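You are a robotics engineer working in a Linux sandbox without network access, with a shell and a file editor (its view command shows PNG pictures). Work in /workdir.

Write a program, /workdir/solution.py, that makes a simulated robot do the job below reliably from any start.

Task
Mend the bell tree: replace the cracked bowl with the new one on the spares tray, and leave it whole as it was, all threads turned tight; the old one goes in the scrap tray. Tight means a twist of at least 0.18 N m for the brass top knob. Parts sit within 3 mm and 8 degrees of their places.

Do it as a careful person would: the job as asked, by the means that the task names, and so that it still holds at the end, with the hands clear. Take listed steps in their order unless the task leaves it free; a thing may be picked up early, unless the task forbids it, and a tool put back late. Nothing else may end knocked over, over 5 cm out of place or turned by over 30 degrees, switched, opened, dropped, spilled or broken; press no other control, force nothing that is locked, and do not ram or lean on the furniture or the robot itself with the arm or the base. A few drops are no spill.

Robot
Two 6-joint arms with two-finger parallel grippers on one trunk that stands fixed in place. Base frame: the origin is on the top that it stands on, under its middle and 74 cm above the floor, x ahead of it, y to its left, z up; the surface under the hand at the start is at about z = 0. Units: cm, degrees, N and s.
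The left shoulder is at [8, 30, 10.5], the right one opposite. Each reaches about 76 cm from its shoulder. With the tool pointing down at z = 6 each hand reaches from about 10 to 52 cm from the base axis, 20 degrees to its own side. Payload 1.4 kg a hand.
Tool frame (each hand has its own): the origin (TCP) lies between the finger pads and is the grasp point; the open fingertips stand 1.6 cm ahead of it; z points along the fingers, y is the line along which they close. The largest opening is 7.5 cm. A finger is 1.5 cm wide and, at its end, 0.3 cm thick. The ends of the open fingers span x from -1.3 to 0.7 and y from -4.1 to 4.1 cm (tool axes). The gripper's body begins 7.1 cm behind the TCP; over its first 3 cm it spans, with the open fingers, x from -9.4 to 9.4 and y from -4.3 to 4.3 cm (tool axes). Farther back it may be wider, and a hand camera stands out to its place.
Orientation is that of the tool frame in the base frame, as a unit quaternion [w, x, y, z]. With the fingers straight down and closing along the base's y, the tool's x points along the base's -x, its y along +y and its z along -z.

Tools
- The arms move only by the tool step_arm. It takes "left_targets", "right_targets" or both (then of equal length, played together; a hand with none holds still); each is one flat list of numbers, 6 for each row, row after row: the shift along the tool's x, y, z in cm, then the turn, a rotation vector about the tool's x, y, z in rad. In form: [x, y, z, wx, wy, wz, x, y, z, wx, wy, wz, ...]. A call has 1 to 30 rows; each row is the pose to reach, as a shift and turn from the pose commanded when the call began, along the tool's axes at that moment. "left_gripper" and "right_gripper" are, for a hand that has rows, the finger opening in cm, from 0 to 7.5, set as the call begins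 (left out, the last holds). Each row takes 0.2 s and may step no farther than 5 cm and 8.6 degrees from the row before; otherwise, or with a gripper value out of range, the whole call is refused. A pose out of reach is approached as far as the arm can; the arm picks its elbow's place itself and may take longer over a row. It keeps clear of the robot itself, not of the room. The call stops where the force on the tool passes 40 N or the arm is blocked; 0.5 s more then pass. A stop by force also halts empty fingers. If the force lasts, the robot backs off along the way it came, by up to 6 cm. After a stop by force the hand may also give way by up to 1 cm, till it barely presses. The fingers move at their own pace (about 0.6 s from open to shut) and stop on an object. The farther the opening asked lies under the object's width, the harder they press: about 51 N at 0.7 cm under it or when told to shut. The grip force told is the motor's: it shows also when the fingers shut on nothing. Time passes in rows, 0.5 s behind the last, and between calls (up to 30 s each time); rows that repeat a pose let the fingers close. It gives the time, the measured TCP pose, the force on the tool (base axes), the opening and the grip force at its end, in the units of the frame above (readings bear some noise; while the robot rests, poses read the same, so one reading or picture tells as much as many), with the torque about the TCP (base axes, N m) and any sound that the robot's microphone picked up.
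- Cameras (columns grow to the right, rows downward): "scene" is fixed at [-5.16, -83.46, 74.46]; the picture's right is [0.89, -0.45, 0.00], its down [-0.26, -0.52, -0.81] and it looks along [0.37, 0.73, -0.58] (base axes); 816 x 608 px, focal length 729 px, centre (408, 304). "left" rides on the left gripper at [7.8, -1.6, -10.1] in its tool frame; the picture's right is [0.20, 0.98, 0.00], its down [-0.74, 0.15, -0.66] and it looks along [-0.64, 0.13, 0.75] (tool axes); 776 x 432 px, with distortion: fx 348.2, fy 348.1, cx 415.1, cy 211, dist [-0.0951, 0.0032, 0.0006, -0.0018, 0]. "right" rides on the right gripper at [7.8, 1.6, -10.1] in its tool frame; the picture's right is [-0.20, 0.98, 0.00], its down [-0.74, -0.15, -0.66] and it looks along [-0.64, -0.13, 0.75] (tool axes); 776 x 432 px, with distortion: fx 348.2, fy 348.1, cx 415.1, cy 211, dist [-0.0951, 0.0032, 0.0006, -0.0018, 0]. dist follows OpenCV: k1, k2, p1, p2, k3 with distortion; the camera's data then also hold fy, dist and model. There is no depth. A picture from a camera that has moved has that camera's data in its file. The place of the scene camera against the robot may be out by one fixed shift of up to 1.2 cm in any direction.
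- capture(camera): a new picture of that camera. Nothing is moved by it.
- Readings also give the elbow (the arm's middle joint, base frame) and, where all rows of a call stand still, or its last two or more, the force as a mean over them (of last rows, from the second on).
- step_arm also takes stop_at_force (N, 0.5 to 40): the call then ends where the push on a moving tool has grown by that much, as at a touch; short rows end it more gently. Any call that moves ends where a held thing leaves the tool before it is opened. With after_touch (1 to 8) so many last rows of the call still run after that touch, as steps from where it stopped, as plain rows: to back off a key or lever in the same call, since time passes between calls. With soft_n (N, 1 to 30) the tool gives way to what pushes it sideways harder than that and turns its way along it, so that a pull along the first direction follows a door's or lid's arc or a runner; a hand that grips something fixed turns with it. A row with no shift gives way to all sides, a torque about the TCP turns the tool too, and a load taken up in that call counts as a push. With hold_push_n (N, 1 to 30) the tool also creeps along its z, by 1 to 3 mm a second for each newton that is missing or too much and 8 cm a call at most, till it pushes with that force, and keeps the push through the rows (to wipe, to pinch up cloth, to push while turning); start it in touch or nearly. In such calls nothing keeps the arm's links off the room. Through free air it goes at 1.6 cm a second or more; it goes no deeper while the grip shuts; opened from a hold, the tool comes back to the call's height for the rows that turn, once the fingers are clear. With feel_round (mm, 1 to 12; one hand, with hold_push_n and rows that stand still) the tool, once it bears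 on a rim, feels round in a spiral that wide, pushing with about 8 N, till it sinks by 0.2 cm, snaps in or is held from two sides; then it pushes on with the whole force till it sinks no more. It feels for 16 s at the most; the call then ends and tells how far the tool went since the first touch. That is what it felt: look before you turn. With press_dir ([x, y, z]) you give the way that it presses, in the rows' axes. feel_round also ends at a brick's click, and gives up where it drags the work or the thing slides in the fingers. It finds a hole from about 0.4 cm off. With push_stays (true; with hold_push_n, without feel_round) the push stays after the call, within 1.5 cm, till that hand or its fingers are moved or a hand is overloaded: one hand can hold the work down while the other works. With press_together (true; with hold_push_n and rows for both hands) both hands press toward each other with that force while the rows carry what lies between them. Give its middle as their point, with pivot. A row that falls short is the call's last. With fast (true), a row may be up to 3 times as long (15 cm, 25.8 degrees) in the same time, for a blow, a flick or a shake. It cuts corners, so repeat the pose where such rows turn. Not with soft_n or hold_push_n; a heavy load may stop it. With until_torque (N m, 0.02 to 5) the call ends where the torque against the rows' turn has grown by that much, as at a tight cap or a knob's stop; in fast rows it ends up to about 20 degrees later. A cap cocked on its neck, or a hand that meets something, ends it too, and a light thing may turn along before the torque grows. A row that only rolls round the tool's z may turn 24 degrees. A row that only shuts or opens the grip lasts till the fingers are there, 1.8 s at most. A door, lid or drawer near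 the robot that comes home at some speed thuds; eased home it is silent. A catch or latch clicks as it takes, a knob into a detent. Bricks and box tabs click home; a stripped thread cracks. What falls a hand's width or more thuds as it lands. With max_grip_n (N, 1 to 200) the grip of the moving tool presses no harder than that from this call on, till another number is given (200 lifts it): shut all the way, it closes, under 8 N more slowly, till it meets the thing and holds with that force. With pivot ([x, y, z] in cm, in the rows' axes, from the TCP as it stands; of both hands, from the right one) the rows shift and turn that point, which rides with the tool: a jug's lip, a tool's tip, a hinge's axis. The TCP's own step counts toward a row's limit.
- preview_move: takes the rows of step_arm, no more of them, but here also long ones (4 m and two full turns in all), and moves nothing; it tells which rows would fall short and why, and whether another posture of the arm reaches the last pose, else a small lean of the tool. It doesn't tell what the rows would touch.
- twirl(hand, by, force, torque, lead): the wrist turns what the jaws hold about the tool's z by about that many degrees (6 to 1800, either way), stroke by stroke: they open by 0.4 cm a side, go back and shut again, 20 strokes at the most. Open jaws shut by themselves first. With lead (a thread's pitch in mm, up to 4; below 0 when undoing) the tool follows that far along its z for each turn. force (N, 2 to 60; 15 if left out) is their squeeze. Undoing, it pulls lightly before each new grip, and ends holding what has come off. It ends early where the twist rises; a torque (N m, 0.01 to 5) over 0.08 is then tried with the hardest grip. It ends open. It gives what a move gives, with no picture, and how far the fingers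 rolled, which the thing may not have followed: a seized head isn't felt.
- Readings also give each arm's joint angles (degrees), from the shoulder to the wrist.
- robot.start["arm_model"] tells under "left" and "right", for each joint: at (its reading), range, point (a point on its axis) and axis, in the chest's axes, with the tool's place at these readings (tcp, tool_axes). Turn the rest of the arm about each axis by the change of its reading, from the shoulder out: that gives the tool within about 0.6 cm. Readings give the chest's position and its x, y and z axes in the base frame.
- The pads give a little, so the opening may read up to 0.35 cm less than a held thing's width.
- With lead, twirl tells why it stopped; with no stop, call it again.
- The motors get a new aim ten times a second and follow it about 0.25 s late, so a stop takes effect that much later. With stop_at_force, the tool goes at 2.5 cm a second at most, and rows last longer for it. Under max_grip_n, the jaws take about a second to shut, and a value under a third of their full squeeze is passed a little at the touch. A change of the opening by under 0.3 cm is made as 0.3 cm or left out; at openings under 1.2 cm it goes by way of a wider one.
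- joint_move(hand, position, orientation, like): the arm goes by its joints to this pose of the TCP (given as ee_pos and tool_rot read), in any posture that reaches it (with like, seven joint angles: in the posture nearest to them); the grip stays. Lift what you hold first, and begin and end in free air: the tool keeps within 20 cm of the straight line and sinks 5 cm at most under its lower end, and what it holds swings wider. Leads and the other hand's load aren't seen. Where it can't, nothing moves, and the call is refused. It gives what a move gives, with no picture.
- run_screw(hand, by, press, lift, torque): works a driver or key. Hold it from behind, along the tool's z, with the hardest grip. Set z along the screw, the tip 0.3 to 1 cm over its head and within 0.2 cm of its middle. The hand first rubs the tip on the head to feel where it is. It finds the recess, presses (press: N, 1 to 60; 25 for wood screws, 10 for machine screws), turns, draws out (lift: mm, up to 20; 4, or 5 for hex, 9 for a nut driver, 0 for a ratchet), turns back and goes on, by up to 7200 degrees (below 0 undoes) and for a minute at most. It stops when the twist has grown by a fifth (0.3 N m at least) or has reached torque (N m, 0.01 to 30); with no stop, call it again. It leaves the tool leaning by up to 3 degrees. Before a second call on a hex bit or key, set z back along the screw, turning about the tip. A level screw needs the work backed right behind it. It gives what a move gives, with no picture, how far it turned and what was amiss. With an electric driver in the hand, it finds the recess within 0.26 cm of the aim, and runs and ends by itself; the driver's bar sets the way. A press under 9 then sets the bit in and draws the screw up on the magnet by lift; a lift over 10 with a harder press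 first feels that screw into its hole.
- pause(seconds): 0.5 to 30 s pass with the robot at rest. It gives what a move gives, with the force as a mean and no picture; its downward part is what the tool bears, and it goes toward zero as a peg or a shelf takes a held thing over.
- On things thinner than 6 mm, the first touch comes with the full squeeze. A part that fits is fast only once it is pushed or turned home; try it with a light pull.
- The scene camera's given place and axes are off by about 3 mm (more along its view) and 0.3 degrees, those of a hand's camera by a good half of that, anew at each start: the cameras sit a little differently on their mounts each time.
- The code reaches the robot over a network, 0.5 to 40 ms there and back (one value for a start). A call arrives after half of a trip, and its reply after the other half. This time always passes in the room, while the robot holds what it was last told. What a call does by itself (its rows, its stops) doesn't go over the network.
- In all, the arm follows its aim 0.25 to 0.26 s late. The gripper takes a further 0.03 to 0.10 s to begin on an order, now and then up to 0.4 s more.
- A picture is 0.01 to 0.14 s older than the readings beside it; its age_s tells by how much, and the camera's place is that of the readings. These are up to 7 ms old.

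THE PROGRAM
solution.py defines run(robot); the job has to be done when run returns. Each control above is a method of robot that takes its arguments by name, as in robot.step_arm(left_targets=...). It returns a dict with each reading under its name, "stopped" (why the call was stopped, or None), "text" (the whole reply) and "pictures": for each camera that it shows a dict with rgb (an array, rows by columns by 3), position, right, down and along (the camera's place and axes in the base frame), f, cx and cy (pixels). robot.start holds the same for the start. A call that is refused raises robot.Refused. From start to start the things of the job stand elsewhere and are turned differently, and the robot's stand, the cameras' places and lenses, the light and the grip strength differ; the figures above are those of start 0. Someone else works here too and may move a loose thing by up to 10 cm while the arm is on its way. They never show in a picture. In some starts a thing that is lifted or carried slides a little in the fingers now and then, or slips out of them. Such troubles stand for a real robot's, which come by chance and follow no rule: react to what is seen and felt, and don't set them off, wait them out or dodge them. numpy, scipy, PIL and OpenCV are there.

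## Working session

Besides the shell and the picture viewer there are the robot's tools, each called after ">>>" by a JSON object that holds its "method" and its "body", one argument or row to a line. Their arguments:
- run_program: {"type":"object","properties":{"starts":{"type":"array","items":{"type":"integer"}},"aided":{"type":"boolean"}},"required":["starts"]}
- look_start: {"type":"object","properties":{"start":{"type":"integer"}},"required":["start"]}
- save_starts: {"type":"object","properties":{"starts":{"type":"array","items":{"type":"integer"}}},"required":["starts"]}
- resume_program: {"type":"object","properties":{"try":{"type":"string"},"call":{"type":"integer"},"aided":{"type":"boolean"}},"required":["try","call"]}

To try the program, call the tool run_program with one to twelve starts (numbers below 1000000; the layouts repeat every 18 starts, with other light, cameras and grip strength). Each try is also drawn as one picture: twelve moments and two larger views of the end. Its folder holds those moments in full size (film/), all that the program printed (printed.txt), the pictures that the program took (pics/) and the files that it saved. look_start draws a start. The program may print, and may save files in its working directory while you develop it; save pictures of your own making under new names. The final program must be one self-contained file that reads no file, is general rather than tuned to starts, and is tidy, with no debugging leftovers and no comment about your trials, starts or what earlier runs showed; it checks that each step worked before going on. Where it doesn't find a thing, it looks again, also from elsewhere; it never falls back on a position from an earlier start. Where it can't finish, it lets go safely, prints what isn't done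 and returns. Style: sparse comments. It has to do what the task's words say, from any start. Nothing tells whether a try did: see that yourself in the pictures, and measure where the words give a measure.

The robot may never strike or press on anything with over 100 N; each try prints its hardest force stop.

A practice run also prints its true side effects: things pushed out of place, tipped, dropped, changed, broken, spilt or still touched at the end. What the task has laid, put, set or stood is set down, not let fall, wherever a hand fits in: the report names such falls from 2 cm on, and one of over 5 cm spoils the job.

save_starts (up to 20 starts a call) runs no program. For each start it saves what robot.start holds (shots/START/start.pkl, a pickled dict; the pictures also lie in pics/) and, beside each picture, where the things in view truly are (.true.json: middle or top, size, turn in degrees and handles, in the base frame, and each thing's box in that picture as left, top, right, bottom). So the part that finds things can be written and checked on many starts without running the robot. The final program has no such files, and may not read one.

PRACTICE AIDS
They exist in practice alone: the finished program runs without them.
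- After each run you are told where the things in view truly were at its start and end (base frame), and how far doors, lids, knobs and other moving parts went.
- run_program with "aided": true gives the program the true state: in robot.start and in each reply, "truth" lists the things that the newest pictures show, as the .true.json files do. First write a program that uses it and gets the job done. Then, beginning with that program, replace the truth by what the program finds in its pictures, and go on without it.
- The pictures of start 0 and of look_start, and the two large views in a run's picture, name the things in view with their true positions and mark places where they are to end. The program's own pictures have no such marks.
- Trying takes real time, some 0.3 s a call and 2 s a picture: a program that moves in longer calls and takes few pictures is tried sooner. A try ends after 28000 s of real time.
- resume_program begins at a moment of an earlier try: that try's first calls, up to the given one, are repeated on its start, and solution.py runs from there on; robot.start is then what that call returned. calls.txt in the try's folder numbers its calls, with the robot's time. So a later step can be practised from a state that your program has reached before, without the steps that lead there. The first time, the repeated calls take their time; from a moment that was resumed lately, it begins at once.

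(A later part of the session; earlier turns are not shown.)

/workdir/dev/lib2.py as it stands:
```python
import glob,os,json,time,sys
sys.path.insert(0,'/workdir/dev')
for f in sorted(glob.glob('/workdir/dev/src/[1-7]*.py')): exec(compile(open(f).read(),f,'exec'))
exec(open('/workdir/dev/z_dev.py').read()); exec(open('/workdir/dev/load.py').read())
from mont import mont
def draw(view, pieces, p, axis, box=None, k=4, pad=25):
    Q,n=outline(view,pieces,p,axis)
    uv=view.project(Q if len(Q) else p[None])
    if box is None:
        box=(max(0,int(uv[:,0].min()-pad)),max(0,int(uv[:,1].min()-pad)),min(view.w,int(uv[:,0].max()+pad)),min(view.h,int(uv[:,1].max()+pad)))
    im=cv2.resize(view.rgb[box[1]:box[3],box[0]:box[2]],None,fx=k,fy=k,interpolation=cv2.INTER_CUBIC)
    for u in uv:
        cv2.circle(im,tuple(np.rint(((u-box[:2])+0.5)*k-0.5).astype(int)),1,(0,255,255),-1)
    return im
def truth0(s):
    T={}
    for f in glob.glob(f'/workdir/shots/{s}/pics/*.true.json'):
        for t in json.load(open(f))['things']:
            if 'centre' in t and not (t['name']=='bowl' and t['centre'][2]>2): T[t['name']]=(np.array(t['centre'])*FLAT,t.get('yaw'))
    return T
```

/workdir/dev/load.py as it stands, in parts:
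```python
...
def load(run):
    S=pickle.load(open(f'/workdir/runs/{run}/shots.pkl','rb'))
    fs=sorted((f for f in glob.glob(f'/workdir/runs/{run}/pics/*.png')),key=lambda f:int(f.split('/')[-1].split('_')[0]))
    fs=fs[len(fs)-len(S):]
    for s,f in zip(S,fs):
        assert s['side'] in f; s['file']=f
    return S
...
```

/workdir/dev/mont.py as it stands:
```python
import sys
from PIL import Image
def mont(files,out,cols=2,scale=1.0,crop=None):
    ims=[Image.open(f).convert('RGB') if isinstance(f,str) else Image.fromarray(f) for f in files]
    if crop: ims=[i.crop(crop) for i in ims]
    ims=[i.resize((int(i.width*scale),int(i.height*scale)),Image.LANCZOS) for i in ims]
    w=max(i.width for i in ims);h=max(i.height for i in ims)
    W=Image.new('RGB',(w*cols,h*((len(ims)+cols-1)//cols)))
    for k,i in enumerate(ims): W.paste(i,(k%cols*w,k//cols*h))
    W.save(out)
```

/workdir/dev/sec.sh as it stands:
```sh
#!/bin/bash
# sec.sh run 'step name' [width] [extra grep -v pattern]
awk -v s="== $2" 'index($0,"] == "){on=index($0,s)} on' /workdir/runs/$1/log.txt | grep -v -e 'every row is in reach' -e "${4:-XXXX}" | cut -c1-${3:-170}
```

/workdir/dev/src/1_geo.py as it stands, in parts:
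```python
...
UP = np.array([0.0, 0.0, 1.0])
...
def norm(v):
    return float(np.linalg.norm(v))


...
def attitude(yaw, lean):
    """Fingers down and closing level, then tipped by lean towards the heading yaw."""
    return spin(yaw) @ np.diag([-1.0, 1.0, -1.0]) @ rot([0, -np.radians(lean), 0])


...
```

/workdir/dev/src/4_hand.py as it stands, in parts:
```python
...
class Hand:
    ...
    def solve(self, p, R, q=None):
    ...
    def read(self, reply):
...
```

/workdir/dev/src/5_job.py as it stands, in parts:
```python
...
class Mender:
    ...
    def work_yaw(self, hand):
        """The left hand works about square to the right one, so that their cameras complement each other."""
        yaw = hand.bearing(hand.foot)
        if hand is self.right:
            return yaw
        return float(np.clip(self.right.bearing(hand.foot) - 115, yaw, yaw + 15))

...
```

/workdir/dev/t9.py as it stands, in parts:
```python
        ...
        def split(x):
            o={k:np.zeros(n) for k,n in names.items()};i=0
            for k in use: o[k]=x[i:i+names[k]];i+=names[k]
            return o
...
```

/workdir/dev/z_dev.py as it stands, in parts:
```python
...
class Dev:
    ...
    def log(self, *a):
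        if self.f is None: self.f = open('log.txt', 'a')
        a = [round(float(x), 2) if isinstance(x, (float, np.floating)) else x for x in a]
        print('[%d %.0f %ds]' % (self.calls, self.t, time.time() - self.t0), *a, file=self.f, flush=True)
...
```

```bash
cd /workdir/dev; ./sec.sh 012_start31 'putting on the knob' 150 'shot\|fit\|] do ' | head -48
```

```text
[446 509 1035s] == putting on the knob [('bell tr', 12.4, [19.7, -0.1, 10.1], -32.0, 0), ('bowl', 4.8, [19.7, 0.0, 12.1], 72.0, 0), ('bowl', 4.4, [19.
[449 513 1038s]     mv l [46.18 22.89  5.38] err [0.71 0.23 0.55] [-0.  -0.2 -0. ] F [-4.2  1.1 -0.5] Tz -0.06 gap 7.47 0.0
[451 514 1039s]     mv l [47.66 22.62  2.28] err [0.55 0.19 0.59] [ 0.  -0.1 -0.2] F [-3.6  1.5  1.2] Tz 0.02 gap 4.58 0.1
[453 515 1040s]     mv l [47.56 22.6   1.73] err [0.5  0.22 0.52] [-0.1 -0.2 -0.2] F [-0.1  0.3  2.1] Tz -0.01 gap 4.58 0.2
[454 516 1041s]     mv l [47.56 22.6   1.73] err [ 0.12  0.08 -0.  ] [-0.   0.  -0.3] F [5.3 0.  1.5] Tz -0.03 gap 4.58 0.3
[455 516 1042s]     mv l [47.56 22.6   1.73] err [ 0.1   0.1  -0.03] [-0.1 -0.2 -0.2] F [ 3.3 -0.3  1.6] Tz -0.06 gap 4.58 0.1
[456 519 1044s]     mv l [47.56 22.6   1.73] err [ 0.07  0.12 -0.04] [-0.  -0.1  0.1] F [-1.   0.1  0.6] Tz 0.0 gap 2.42 28.4
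[457 520 1045s]     mv l [47.56 22.6   5.23] err [-0.41  0.08 -0.73] [ 0.1  0.9 -0. ] F [-4.8  0.2 -2. ] Tz 0.01 gap 2.42 28.1
[459 523 1049s]     mv l [15.66  4.53 24.  ] err [0.53 0.17 0.26] [ 0.2  0.2 -0.3] F [ 1.3 -1.4  1.9] Tz -0.05 gap 2.42 28.0
[462 525 1052s]     mv l [19.38 -0.04 22.74] err [ 0.47  0.51 -0.02] [0.9 0.2 0.2] F [-1.2  2.7 -4.1] Tz 0.07 gap 2.42 28.1
[464 525 1053s] hole [0.49 0.44 0.75] [0.1  0.14] each [0.42 0.52 0.85] [0.43 0.32 0.73] tips [19.61 -0.23 20.09] [20.16 -0.05 19.87] TRUE [('bell tr'
[465 526 1054s]     mv l [19.35  0.03 22.61] err [0.47 0.41 0.1 ] [0.8 0.1 0.2] F [-0.2 -0.7  0.9] Tz 0.02 gap 2.42 28.2
[466 527 1055s]     mv l [19.35  0.03 22.61] err [0.   0.16 0.14] [ 0.6  0.3 -0. ] F [-0.2 -0.4 -2. ] Tz -0.05 gap 2.42 27.7
[468 527 1056s] hole [0.08 0.06 0.73] [ 1.4 -0.7] each [-0.07  0.21  0.85] [ 0.03 -0.05  0.73] tips [19.59 -0.25 20.09] [20.16 -0.05 19.87] TRUE [('be
[469 528 1057s]     mv l [19.29 -0.02 22.44] err [-0.06  0.07  0.16] [ 0.5  0.3 -0.1] F [0.9 1.  0.6] Tz -0.07 gap 2.42 27.5
[470 528 1058s]     mv l [19.33  0.04 22.27] err [-0.07  0.06 -0.08] [ 0.8  0.4 -0. ] F [-0.3 -1.9  1.3] Tz -0.06 gap 2.42 28.2
[470 528 1058s] crept 2 [0.02 0.02 0.03] [('bell tr', 12.4, [19.7, -0.1, 10.1], -32.0, 0), ('brass t', 2.5, [19.7, -0.2, 21.5], 21.0, 2)]
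[471 530 1064s]     mv l [19.33  0.04 21.42] err [-0.06  0.08  0.06] [0.7 0.2 0. ] F [ 1.7 -6.   6.4] Tz -0.01 gap 2.42 28.0
[471 530 1064s] over seat 0.05
[474 531 1066s]     mv l [19.65  0.45 21.57] err [ 0.04 -0.04  0.04] [0.5 0.2 0.2] F [-0.7 -1.6  0.7] Tz 0.01 gap 4.22 0.0
[475 533 1068s]     mv l [19.24 -0.21 21.43] err [0.4  0.3  0.35] [-0.2  0.4 -0.2] F [ 1.3  5.7 -5.5] Tz -0.06 gap 4.22 0.2
[476 534 1078s]     mv l [19.24 -0.21 21.43] err [0.45 0.14 0.35] [-0.3  0.1 -0.1] F [ 0.5 -0.5  0.5] Tz -0.08 gap 2.42 25.6
[477 539 1121s]     mv l [19.8   0.03 21.28] err [-0.39 -0.19  0.4 ] [-1.   2.  -1.1] F [-8.2  3.3 -1.1] Tz 0.11 gap 2.4 27.8
[478 542 1124s]     mv l [19.24 -0.21 21.39] err [0.37 0.34 0.16] [-0.2 -0.2 -0.3] F [ 0.5  5.2 -5. ] Tz -0.05 gap 4.2 0.1
[479 544 1131s]     mv l [19.24 -0.21 21.39] err [0.4  0.16 0.18] [-0.1 -0.1  0.1] F [ 1.   0.6 -0.5] Tz -0.04 gap 2.5 27.4
[480 548 1170s]     mv l [19.8   0.03 21.24] err [-0.33 -0.13  0.23] [-0.7  1.6 -0.8] F [-4.8  1.5 -0.3] Tz 0.07 gap 2.5 26.4
[481 551 1181s]     mv l [19.24 -0.21 21.36] err [0.4  0.37 0.17] [-0.2  0.  -0.1] F [ 1.3  1.8 -3.1] Tz -0.07 gap 4.2 0.0
[482 553 1192s]     mv l [19.24 -0.21 21.36] err [0.5  0.17 0.25] [-0.2 -0.2  0. ] F [ 0.1 -0.6  0.5] Tz -0.01 gap 2.4 26.0
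[483 558 1233s]     mv l [19.8   0.03 21.21] err [-0.37 -0.2   0.28] [-1.   1.5 -0.6] F [-5.5  2.   0.1] Tz 0.09 gap 2.4 26.2
[484 561 1244s]     mv l [19.24 -0.21 21.33] err [0.6  0.31 0.2 ] [ 0.3  0.  -0.2] F [-0.5  7.5 -6.9] Tz -0.08 gap 4.2 0.1
[485 563 1253s]     mv l [19.24 -0.21 21.33] err [0.49 0.13 0.17] [-0.2  0.2 -0.1] F [ 1.1  1.3 -0.4] Tz -0.08 gap 2.45 26.5
[486 568 1291s]     mv l [19.8   0.03 21.18] err [-0.43 -0.24  0.26] [-0.6  1.6 -0.9] F [-6.3  3.4 -0.1] Tz 0.11 gap 2.4 27.3
[487 570 1297s]     mv l [19.24 -0.21 21.29] err [0.49 0.49 0.19] [-0.3 -0.1 -0.1] F [-0.9  7.8 -6.7] Tz -0.08 gap 4.2 0.1
[488 572 1304s]     mv l [19.24 -0.21 21.29] err [0.39 0.22 0.25] [-0.6 -0.   0.1] F [ 0.4 -0.1  0.8] Tz 0.0 gap 2.5 27.4
[489 577 1340s]     mv l [19.8   0.03 21.14] err [-0.3  -0.07  0.27] [-0.5  1.2 -0.6] F [-7.5  6.  -1.6] Tz 0.11 gap 2.5 26.3
[490 580 1347s]     mv l [19.24 -0.21 21.26] err [0.45 0.29 0.23] [-0.   0.4 -0.3] F [ 2.2 -4.4  3.6] Tz -0.04 gap 4.2 0.2
[491 582 1357s]     mv l [19.24 -0.21 21.26] err [0.45 0.18 0.23] [-0.2 -0.1 -0.2] F [ 0.9 -0.5  0.1] Tz -0.02 gap 2.45 26.6
[492 586 1398s]     mv l [19.8   0.03 21.26] err [-0.36 -0.16  0.12] [-1.   1.4 -0.5] F [-5.   1.7 -0.4] Tz 0.04 gap 2.4 28.3
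[493 590 1409s]     mv l [19.24 -0.21 21.22] err [0.48 0.28 0.26] [-0.   0.3  0.1] F [ 0.4  6.9 -6.9] Tz -0.08 gap 4.2 0.1
[494 591 1417s]     mv l [19.24 -0.21 21.22] err [0.57 0.15 0.24] [-0.2  0.1  0. ] F [-0.1  0.   1.3] Tz -0.02 gap 2.42 25.8
[495 597 1458s]     mv l [19.8   0.03 21.22] err [-0.42 -0.24  0.19] [-0.6  1.9 -1. ] F [-2.8 -4.5 -0.8] Tz 0.13 gap 2.4 27.4
[496 599 1465s]     mv l [19.24 -0.21 21.19] err [0.49 0.3  0.22] [-0.1  0.3  0.1] F [-0.3  7.3 -6.1] Tz -0.04 gap 4.2 0.1
[497 601 1471s]     mv l [19.24 -0.21 21.19] err [0.39 0.15 0.29] [-0.1 -0.1  0.1] F [-0.4  0.1 -0.3] Tz 0.0 gap 2.5 27.6
[498 606 1509s]     mv l [19.8   0.03 21.19] err [-0.34 -0.1   0.21] [-0.9  1.4 -0.8] F [-7.   3.5 -0.6] Tz 0.08 gap 2.5 27.5
[499 609 1514s]     mv l [19.24 -0.21 21.16] err [0.46 0.4  0.3 ] [-0.2  0.   0.3] F [-1.   6.6 -7.5] Tz -0.08 gap 4.2 0.0
[500 610 1523s]     mv l [19.24 -0.21 21.16] err [0.47 0.2  0.32] [-0.2 -0.2  0.2] F [-0.2  0.6  0.6] Tz 0.01 gap 2.4 26.1
[501 616 1565s]     mv l [19.8   0.03 21.16] err [-0.33 -0.19  0.23] [-0.8  1.5 -1.3] F [-6.3  3.3 -0.3] Tz 0.1 gap 2.4 25.9
[502 618 1573s]     mv l [19.24 -0.21 21.12] err [0.38 0.35 0.26] [0.1 0.2 0. ] F [ 0.8  8.5 -6.5] Tz -0.1 gap 4.2 0.0
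```

```bash
cd /workdir/dev; cat > errs.py <<'EOF'
import re,sys,numpy as np
for run in sys.argv[1:]:
    out=[];cur=[]
    for l in open('/workdir/runs/%s/log.txt'%run):
        m=re.match(r'\[(\d+) .*mv l \[(.*?)\] err \[(.*?)\]',l)
        if m: cur.append(np.array(m.group(3).split(),float))
        elif '] ==' in l and cur:
            out.append(str(np.median(cur,0).round(2)));cur=[]
    print(run,*out)
EOF
python3 errs.py 012_start31 012_start20 012_start25 012_start29 012_start35; ./sec.sh 012_start31 'putting on the collar' 150 'shot\|fit\|] do ' | head -40
```

```text
012_start31 [ 0.05  0.   -0.01] [0.03 0.06 0.  ] [0.06 0.02 0.04] [ 0.05  0.02 -0.02] [0.03 0.03 0.04] [0.02 0.04 0.  ] [ 0.06 -0.01  0.02] [0.   0.1  0.04] [ 0.07 -0.02 -0.04] [ 0.04  0.03 -0.04] [ 0.05  0.05 -0.03] [0.06 0.07 0.06] [0.04 0.12 0.04] [ 0.    0.12 -0.02]
012_start20 [-0.04 -0.03  0.02] [-0.01  0.05 -0.02] [-0.02 -0.06  0.1 ] [-0.13  0.   -0.08] [-0.08  0.04 -0.04] [-0.05  0.08  0.05] [-0.05  0.04  0.06] [0.   0.11 0.02] [-0.07 -0.04  0.16] [-0.11  0.08  0.06] [-0.03  0.05 -0.09] [0.03 0.04 0.12] [0.03 0.03 0.04] [-0.02  0.04 -0.05]
012_start25 [-0.02  0.02  0.02] [-0.07  0.04  0.02] [0.05 0.04 0.  ] [0.07 0.02 0.  ] [ 0.    0.06 -0.  ] [0.04 0.06 0.  ] [0.01 0.06 0.  ] [ 0.03  0.16 -0.03] [0.06 0.05 0.02] [0.07 0.09 0.01] [ 0.1   0.1  -0.01] [-0.01  0.06  0.04] [0.05 0.07 0.01] [0.04 0.1  0.  ]
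012_start29 [ 0.02 -0.01 -0.02] [-0.01  0.07 -0.1 ] [ 0.03 -0.04  0.07] [ 0.06  0.01 -0.1 ] [0.03 0.06 0.04] [ 0.08  0.   -0.08] [0.06 0.   0.01] [ 0.    0.03 -0.01] [-0.03  0.   -0.02] [ 0.1  -0.06  0.02] [ 0.15 -0.06 -0.04] [0.14 0.11 0.02] [ 0.16 -0.03 -0.09] [ 0.1   0.01 -0.17]
012_start35 [-0.02  0.02  0.02] [ 0.    0.06 -0.02] [ 0.   -0.   -0.11] [ 0.    0.01 -0.09] [-0.02 -0.02 -0.02] [-0.02  0.01 -0.08] [ 0.04  0.01 -0.08] [-0.01  0.09  0.  ] [-0.02  0.05 -0.05] [0.06 0.04 0.02] [0.03 0.09 0.01] [-0.04  0.02 -0.01] [ 0.05  0.06 -0.07] [ 0.    0.09 -0.11]
[412 482 1002s] == putting on the collar [('bell tr', 12.4, [19.7, -0.1, 10.1], -32.0, 0), ('bowl', 4.8, [19.7, 0.0, 12.1], 72.0, 0), ('bowl', 4.4, [1
[415 486 1004s]     mv l [38.34 36.3   5.61] err [0.61 0.44 0.21] [ 0.1 -0.3  0.2] F [ 2.7 -0.7  4.1] Tz 0.04 gap 7.45 0.1
[417 487 1006s]     mv l [39.78 36.68  2.51] err [0.49 0.27 0.44] [-0.  -0.3 -0.2] F [-2.8 -0.6  0.8] Tz -0.03 gap 4.45 0.1
[419 488 1007s]     mv l [39.76 36.59  1.93] err [0.51 0.49 0.44] [ 0.1 -0.3 -0.1] F [-0.2 -1.1  1.7] Tz 0.03 gap 3.95 0.1
[420 489 1007s]     mv l [39.76 36.59  1.93] err [-0.01  0.08 -0.21] [-0.2  0.2 -0.1] F [5.  1.7 0.1] Tz -0.04 gap 3.95 0.2
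[421 489 1008s]     mv l [39.76 36.59  1.93] err [ 0.03 -0.1  -0.12] [-0.1  0.1 -0.2] F [ 1.8  0.5 -0.9] Tz -0.01 gap 3.95 0.1
[422 492 1009s]     mv l [39.76 36.59  1.93] err [ 0.02 -0.12 -0.  ] [-0.1  0.2  0. ] F [ 0.1  1.7 -0.6] Tz -0.04 gap 2.17 27.0
[423 493 1010s]     mv l [39.76 36.59  5.43] err [-0.04 -0.16 -0.21] [-0.1  0.3  0. ] F [ 1.4  1.3 -1.9] Tz 0.0 gap 2.17 26.6
[425 496 1014s]     mv l [15.66  4.53 24.  ] err [0.58 0.1  0.33] [ 0.1  0.2 -0. ] F [ 0.8  1.  -2.2] Tz -0.1 gap 2.17 26.4
[428 498 1017s]     mv l [19.3  -0.03 22.98] err [0.49 0.36 0.22] [0.4 0.  0.2] F [-1.3  3.  -3.9] Tz 0.06 gap 2.17 27.1
[430 498 1019s] hole [0.45 0.17 1.11] [ 2.67 -3.13] each [0.45 0.18 1.1 ] [0.76 0.73 1.13] tips [19.68 -0.17 20.08] [20.17 -0.04 19.86] TRUE [('bell t
[431 499 1020s]     mv l [19.24  0.26 22.71] err [0.54 0.24 0.25] [0.3 0.7 0.3] F [ 2.1 -3.   3.5] Tz 0.01 gap 2.17 26.5
[432 500 1020s]     mv l [19.24  0.26 22.71] err [ 0.06 -0.    0.04] [ 0.3  0.4 -0.1] F [ 2.2 -4.4  4.5] Tz -0.11 gap 2.17 26.4
[434 500 1022s] hole [0.13 0.07 0.64] [ 0.39 -0.68] each [0.05 0.14 0.71] [0.23 0.24 0.62] tips [19.58 -0.27 20.08] [20.17 -0.04 19.86] TRUE [('bell t
[435 500 1022s]     mv l [19.14  0.21 22.54] err [ 0.05 -0.04 -0.  ] [ 0.3  0.4 -0.2] F [ 2.1 -3.6  3.7] Tz -0.05 gap 2.17 26.1
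[436 501 1023s]     mv l [19.12  0.22 22.37] err [ 0.07 -0.07  0.04] [ 0.3  0.4 -0.2] F [ 1.4 -2.4  2.7] Tz -0.05 gap 2.17 26.4
[437 502 1024s]     mv l [19.1   0.25 22.27] err [ 0.06  0.08 -0.01] [ 0.3  0.4 -0.2] F [ 1.6 -3.3  2.8] Tz -0.03 gap 2.17 26.9
[438 503 1024s]     mv l [19.11  0.14 22.32] err [ 0.03  0.17 -0.06] [ 0.3  0.4 -0.2] F [-0.4  0.9 -2.2] Tz -0.04 gap 2.17 26.6
[439 503 1025s]     mv l [19.14  0.04 22.37] err [0.05 0.15 0.1 ] [-0.   0.2 -0.1] F [ 0.   3.  -3.6] Tz -0.02 gap 2.17 26.7
[440 504 1026s]     mv l [19.12  0.05 22.21] err [0.04 0.12 0.18] [ 0.1  0.3 -0.1] F [ 0.4 -0.7  1. ] Tz -0.01 gap 2.17 26.3
[441 505 1027s]     mv l [19.13  0.07 22.12] err [0.03 0.13 0.08] [ 0.3  0.3 -0.2] F [ 0.9 -1.5  2.4] Tz -0.01 gap 2.17 26.3
[441 505 1027s] crept 7 [ 0.01 -0.01  0.1 ] [('bell tr', 12.4, [19.7, -0.1, 10.1], -32.0, 0), ('red col', 2.1, [19.7, -0.1, 20.6], -36.0, 2)]
[442 506 1028s]     mv l [19.13  0.07 21.27] err [ 0.02  0.11 -0.04] [ 0.3  0.4 -0.2] F [ 1.4 -2.7  2.1] Tz -0.02 gap 2.17 26.2
[443 507 1031s]     mv l [19.13  0.07 19.9 ] err [0.01 0.16 0.1 ] [0.  0.1 0. ] F [ 0.3 -2.4  5.9] Tz 0.03 gap 2.17 26.0
[443 507 1031s] over seat 0.04
[444 508 1034s]     mv l [19.57  0.43 20.2 ] err [-0.01  0.15 -0.17] [0.4 0.1 0. ] F [-1.3 -0.7 -0.8] Tz 0.04 gap 3.98 0.0
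[445 509 1035s]     mv l [19.57  0.43 23.5 ] err [-0.05  0.06  0.02] [-0.1  0.1 -0.1] F [-0.8  5.9 -6.8] Tz 0.0 gap 3.98 0.1
```

```bash
cd /workdir/runs; grep -E 'mv l \[[^]]* 24\. +\]' 012_start31/log.txt | cut -c1-110; for s in 20 25 29 35; do echo; grep -E 'mv l \[[^]]* 24\. +\]' 012_start$s/log.txt | sed 's/.*err \(\[[^]]*\]\).*/\1/' | tr '\n' ' '; done; head -c 1500 012_start31/calls.txt
```

```text
[51 45 52s]     mv l [16.99  5.35 24.  ] err [ 0.46  0.   -0.08] [0.4 0.1 0.2] F [ 3.8 -4.2  5.5] Tz -0.01 gap
[107 193 544s]     mv l [15.66  4.53 24.  ] err [0.33 0.05 0.25] [-0.1  0.1 -0.3] F [ 0.8 -2.2  2.9] Tz -0.06 
[140 229 648s]     mv l [15.66  4.53 24.  ] err [ 0.2  -0.01 -0.15] [0.1 0.1 0.1] F [ 2.  -3.4  2.7] Tz -0.08 
[158 251 683s]     mv l [15.66  4.53 24.  ] err [-0.   -0.07  0.44] [-0.4  0.   0.1] F [ 0.5  3.5 -4. ] Tz -0.
[175 270 705s]     mv l [15.66  4.53 24.  ] err [ 0.02 -0.1   0.09] [-0.4  0.2  0.1] F [ 2.2 -3.6  4.1] Tz -0.
[194 293 740s]     mv l [15.66  4.53 24.  ] err [ 0.14 -0.04  0.05] [-0.2  0.2 -0.2] F [3.  1.7 3.6] Tz -0.11 
[247 348 814s]     mv l [15.66  4.53 24.  ] err [ 0.02  0.12 -0.02] [0.5 0.3 0.1] F [ 1.5  0.9 -0.7] Tz -0.11 
[281 376 854s]     mv l [15.66  4.53 24.  ] err [0.15 0.13 0.17] [-0.2 -0.1 -0.1] F [ 2.7 -2.8  5.3] Tz -0.03 
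[313 406 898s]     mv l [15.66  4.53 24.  ] err [ 0.39  0.19 -0.18] [0.1 0.4 0. ] F [ 1.1  3.7 -4.4] Tz -0.13 
[349 435 935s]     mv l [15.66  4.53 24.  ] err [ 0.29 -0.33 -0.11] [0.  0.2 0.1] F [ 0.8 -0.1  0.5] Tz -0.1 g
[390 468 978s]     mv l [15.66  4.53 24.  ] err [0.73 0.27 0.12] [ 0.1  0.3 -0.1] F [ 1.1  2.9 -5.1] Tz -0.11 
[425 496 1014s]     mv l [15.66  4.53 24.  ] err [0.58 0.1  0.33] [ 0.1  0.2 -0. ] F [ 0.8  1.  -2.2] Tz -0.1 
[459 523 1049s]     mv l [15.66  4.53 24.  ] err [0.53 0.17 0.26] [ 0.2  0.2 -0.3] F [ 1.3 -1.4  1.9] Tz -0.05

[ 0.06 -0.13 -0.02] [ 0.06 -0.16  0.06] [-0.13  0.02  0.06] [ 0.    0.12 -0.04] [-0.26  0.13  0.12] [-0.11  0.07 -0.16] [-0.08  0.09 -0.02] [-0.09  0.21  0.22] [-0.02 -0.03  0.04] [-0.11  0.33 -0.07] [ 0.16  0.18 -0.24] [-0.2  -0.04  0.25] [ 0.05  0.06 -0.21] 
[-0.04 -0.09  0.04] [ 0.04 -0.07 -0.02] [ 0.23 -0.1   0.16] [ 0.05  0.03 -0.  ] [ 0.19  0.11 -0.01] [0.06 0.07 0.06] [ 0.16  0.16 -0.04] [ 0.24 -0.03  0.14] [0.08 0.02 0.09] [ 0.3  -0.05  0.14] [ 0.07  0.02 -0.13] [ 0.12 -0.12  0.23] [ 0.08  0.13 -0.06] 
[ 0.04  0.03 -0.05] [ 0.05  0.06 -0.15] [ 0.18 -0.14 -0.06] [0.14 0.1  0.04] [0.08 0.   0.12] [0.15 0.07 0.04] [ 0.01  0.09 -0.19] [ 0.21  0.01 -0.14] [-0.03  0.01 -0.31] [ 0.24 -0.08 -0.09] [ 0.21  0.15 -0.35] [ 0.19 -0.17 -0.16] [ 0.16  0.23 -0.32] 
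[ 0.07  0.06 -0.18] [ 0.38 -0.05 -0.15] [ 0.05  0.04 -0.09] [ 0.13 -0.03 -0.08] [ 0.14 -0.09  0.01] [ 0.12 -0.1  -0.07] [-0.16  0.15 -0.29] [ 0.06  0.16 -0.2 ] [-0.05  0.16 -0.14] [ 0.19  0.12 -0.03] [ 0.06  0.18 -0.24] [ 0.16  0.07 -0.14] [ 0.09  0.03 -0.08] 1 0.8 s joint_move
2 1.5 s joint_move
3 1.5 s capture
4 2.1 s preview_move
5 5.0 s step_arm
6 5.0 s capture
7 5.5 s preview_move
8 6.2 s step_arm
9 6.2 s capture
10 6.7 s preview_move
11 8.4 s step_arm
12 8.4 s capture
13 8.8 s preview_move
14 11.5 s step_arm
15 11.5 s capture
16 11.9 s preview_move
17 13.8 s step_arm
18 13.8 s capture
19 14.2 s preview_move
20 16.6 s step_arm
21 16.6 s capture
22 17.0 s capture
23 17.0 s preview_move
24 21.1 s step_arm
25 21.2 s capture
26 21.3 s preview_move
27 22.0 s step_arm
28 22.0 s capture
29 22.0 s preview_move
30 23.7 s step_arm
31 23.8 s capture
32 23.8 s preview_move
33 25.5 s step_arm
34 25.5 s capture
35 25.6 s preview_move
36 28.9 s step_arm
37 28.9 s capture
38 29.4 s preview_move
39 31.8 s step_arm
40 31.8 s capture
41 32.2 s preview_move
42 34.4 s step_arm
43 34.4 s capture
44 34.8 s capture
45 35.1 s preview_move
46 37.4 s step_arm
47 37.4 s capture
48 37.6 s preview_move
49 40.2 s step_arm
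50 40.2 s preview_move
51 45.0 s step_arm
52 45.0 s capture
53 46.9 s step_arm
54 47.0 s capture
55 47.9 s step_arm
56 48.6 s step_arm
57 48.6 s preview_move
58 48.6 s preview_move
59 50.1 s step_arm
60 53.3 s step_arm
61 55.8 s step_arm
62 60.0 s step_arm
63 63.5 s step_arm
64 67.2 s step_arm
65 70.6 s step_arm
66 74.3 s step_arm
67 77.5 s step_arm
68 81.6 s step_arm
69 85.0 s step_arm
70 89.3 s step_arm
71 91.8 s step_arm
72 95.5 s step_arm
73 98.9 s step_arm
74 102.6 s step_arm
75 106.1 s step_arm
76 109.8 s step_arm
77 112.4 s step_ar
```

```bash
cd /workdir/dev; cat load.py | head -40; cat > t16.py <<'EOF'
exec(open('/workdir/dev/lib2.py').read())
sys.modules['<run_path>']=sys.modules['__main__']
for s in (27,28,30,20,25,29,31,35):
    f=sorted(glob.glob(f'/workdir/runs/012_start{s}/ck*.pkl'),key=lambda f:int(f.split('ck')[-1][:-4]))[-1]
    job=pickle.load(open(f,'rb'))
    for h in (job.left,job.right):
        yaw=job.work_yaw(h)
        tops=[max([z for z in np.arange(13,32,.5) if h.solve(h.foot+z*UP,attitude(yaw,l)) is not None]+[0]) for l in (32,36,40,44)]
        print(s,h.side,h.foot,np.degrees(h.offsets),round(norm(h.foot-h.shoulder),1),tops, np.degrees(h.solve(h.foot+20*UP,attitude(yaw,32))))
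print(np.degrees(h.limits).T)
EOF
python3 t16.py
```

```text
import glob, pickle
from PIL import Image
def load(run):
    S=pickle.load(open(f'/workdir/runs/{run}/shots.pkl','rb'))
    fs=sorted((f for f in glob.glob(f'/workdir/runs/{run}/pics/*.png')),key=lambda f:int(f.split('/')[-1].split('_')[0]))
    fs=fs[len(fs)-len(S):]
    for s,f in zip(S,fs):
        assert s['side'] in f; s['file']=f
    return S
def rgb(s): return np.array(Image.open(s['file']).convert('RGB'))
def view_of(s):
    v=View(dict(rgb=rgb(s),position=s['C'],right=s['R'][0],down=s['R'][1],along=s['R'][2],f=s['f'][0],fy=s['f'][1],cx=s['c'][0],cy=s['c'][1],dist=s['dist']))
    if s['side']!='scene': hide_fingers(v,s['p'],s['Rt'],s['gap'])
    v.n=s['n']
    return v
def crop(s,P,half=60,k=3):
    v=view_of(s);uv=v.project(P)
    M=np.array([[-k,0,half*k+k*uv[0]],[0,-k,half*k+k*uv[1]]],float)
    return cv2.warpAffine(v.rgb,M,(int(2*half*k),int(2*half*k)),flags=cv2.INTER_CUBIC)
27 left [25.04 15.08  0.  ] [ 0.1  -0.1  -0.28 -1.88  1.17  1.94] 24.2 [29.5, 31.5, 31.5, 31.5] [ 38.03 -23.79 109.28  64.78  88.82  -1.94]
27 right [24.23 15.14  0.  ] [ 0.39 -0.12  0.43 -0.41  0.89 -0.95] 48.7 [23.0, 25.0, 27.5, 29.5] [67.59 33.66 45.93 68.5  89.1   0.95]
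28 left [22.92  8.31  0.  ] [-0.4  -0.09  0.25 -0.64 -1.44  0.84] 27.5 [30.5, 31.5, 31.5, 31.5] [ 53.17 -16.92 104.49  60.96  93.53   2.52]
28 right [22.25  9.03  0.  ] [-1.    0.46  1.01  1.65 -1.03  0.64] 42.3 [28.0, 30.0, 31.5, 31.5] [68.41 14.86 71.92 58.1  91.04 -0.63]
30 left [20.35  8.15  0.  ] [-0.4  -0.43  0.55 -0.08 -1.66  0.71] 26.1 [30.5, 31.5, 31.5, 31.5] [ 59.81 -19.05 105.71  62.04  98.93  11.08]
30 right [20.48  7.88  0.  ] [-0.28 -0.17  1.35  1.61  2.87 -2.13] 40.6 [29.0, 31.0, 31.5, 31.5] [69.41 11.37 76.73 57.11 87.14  2.13]
20 left [22.28 -0.27  0.  ] [0.45 0.16 0.57 0.89 1.96 0.09] 34.4 [30.5, 31.5, 31.5, 31.5] [62.66 -2.49 92.13 57.09 93.02  7.92]
20 right [22.45 -0.27  0.  ] [-0.09  0.02  0.64  0.52  0.46 -0.43] 34.0 [31.0, 31.5, 31.5, 31.5] [61.15 -3.43 93.12 57.12 89.55  0.44]
25 left [23.37  5.71  0.  ] [-0.09 -0.27  0.64 -0.87 -1.23 -3.43] 29.9 [30.5, 31.5, 31.5, 31.5] [ 55.23 -11.79 100.53  59.84  93.45   7.  ]
25 right [23.3   5.91  0.  ] [-0.01 -0.56  0.88 -0.21  1.32  0.7 ] 39.9 [29.0, 31.0, 31.5, 31.5] [64.28 10.13 79.16 58.6  88.67 -0.71]
29 left [21.95  7.32  0.  ] [ 0.12 -0.62  0.23 -2.09  0.38  0.13] 27.7 [30.0, 31.5, 31.5, 31.5] [ 56.25 -15.83 104.14  62.45  93.97   6.87]
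29 right [20.2   7.93  0.  ] [-0.7  -0.35  0.72  1.74 -2.09  2.09] 40.5 [29.0, 31.0, 31.5, 31.5] [70.18 11.45 77.53 56.92 92.09 -2.1 ]
31 left [19.44 -0.13  0.  ] [ 0.1  -0.31  0.67  0.34  0.22 -0.72] 33.0 [30.5, 31.5, 31.5, 31.5] [68.56 -4.44 94.13 58.84 99.04 15.85]
31 right [20.18 -0.19  0.  ] [ 0.26 -0.2   0.55 -0.48  1.52 -0.55] 33.0 [30.5, 31.5, 31.5, 31.5] [64.33 -5.24 95.06 58.3  88.48  0.55]
35 left [23.75  7.    0.  ] [ 0.18 -0.33  0.93  1.92  0.63 -2.51] 29.0 [31.5, 31.5, 31.5, 31.5] [ 52.54 -13.48 101.52  57.46  90.48   4.3 ]
35 right [24.71  7.31  0.  ] [-0.15  0.08  0.56 -0.63 -1.51 -0.42] 41.7 [28.0, 30.0, 31.5, 31.5] [63.54 13.93 74.03 60.03 91.51  0.42]
[[-146.85  -86.85    3.15  -86.85    3.15 -116.85]
 [ 171.85  116.85  173.85   86.85  176.85  116.85]]
```

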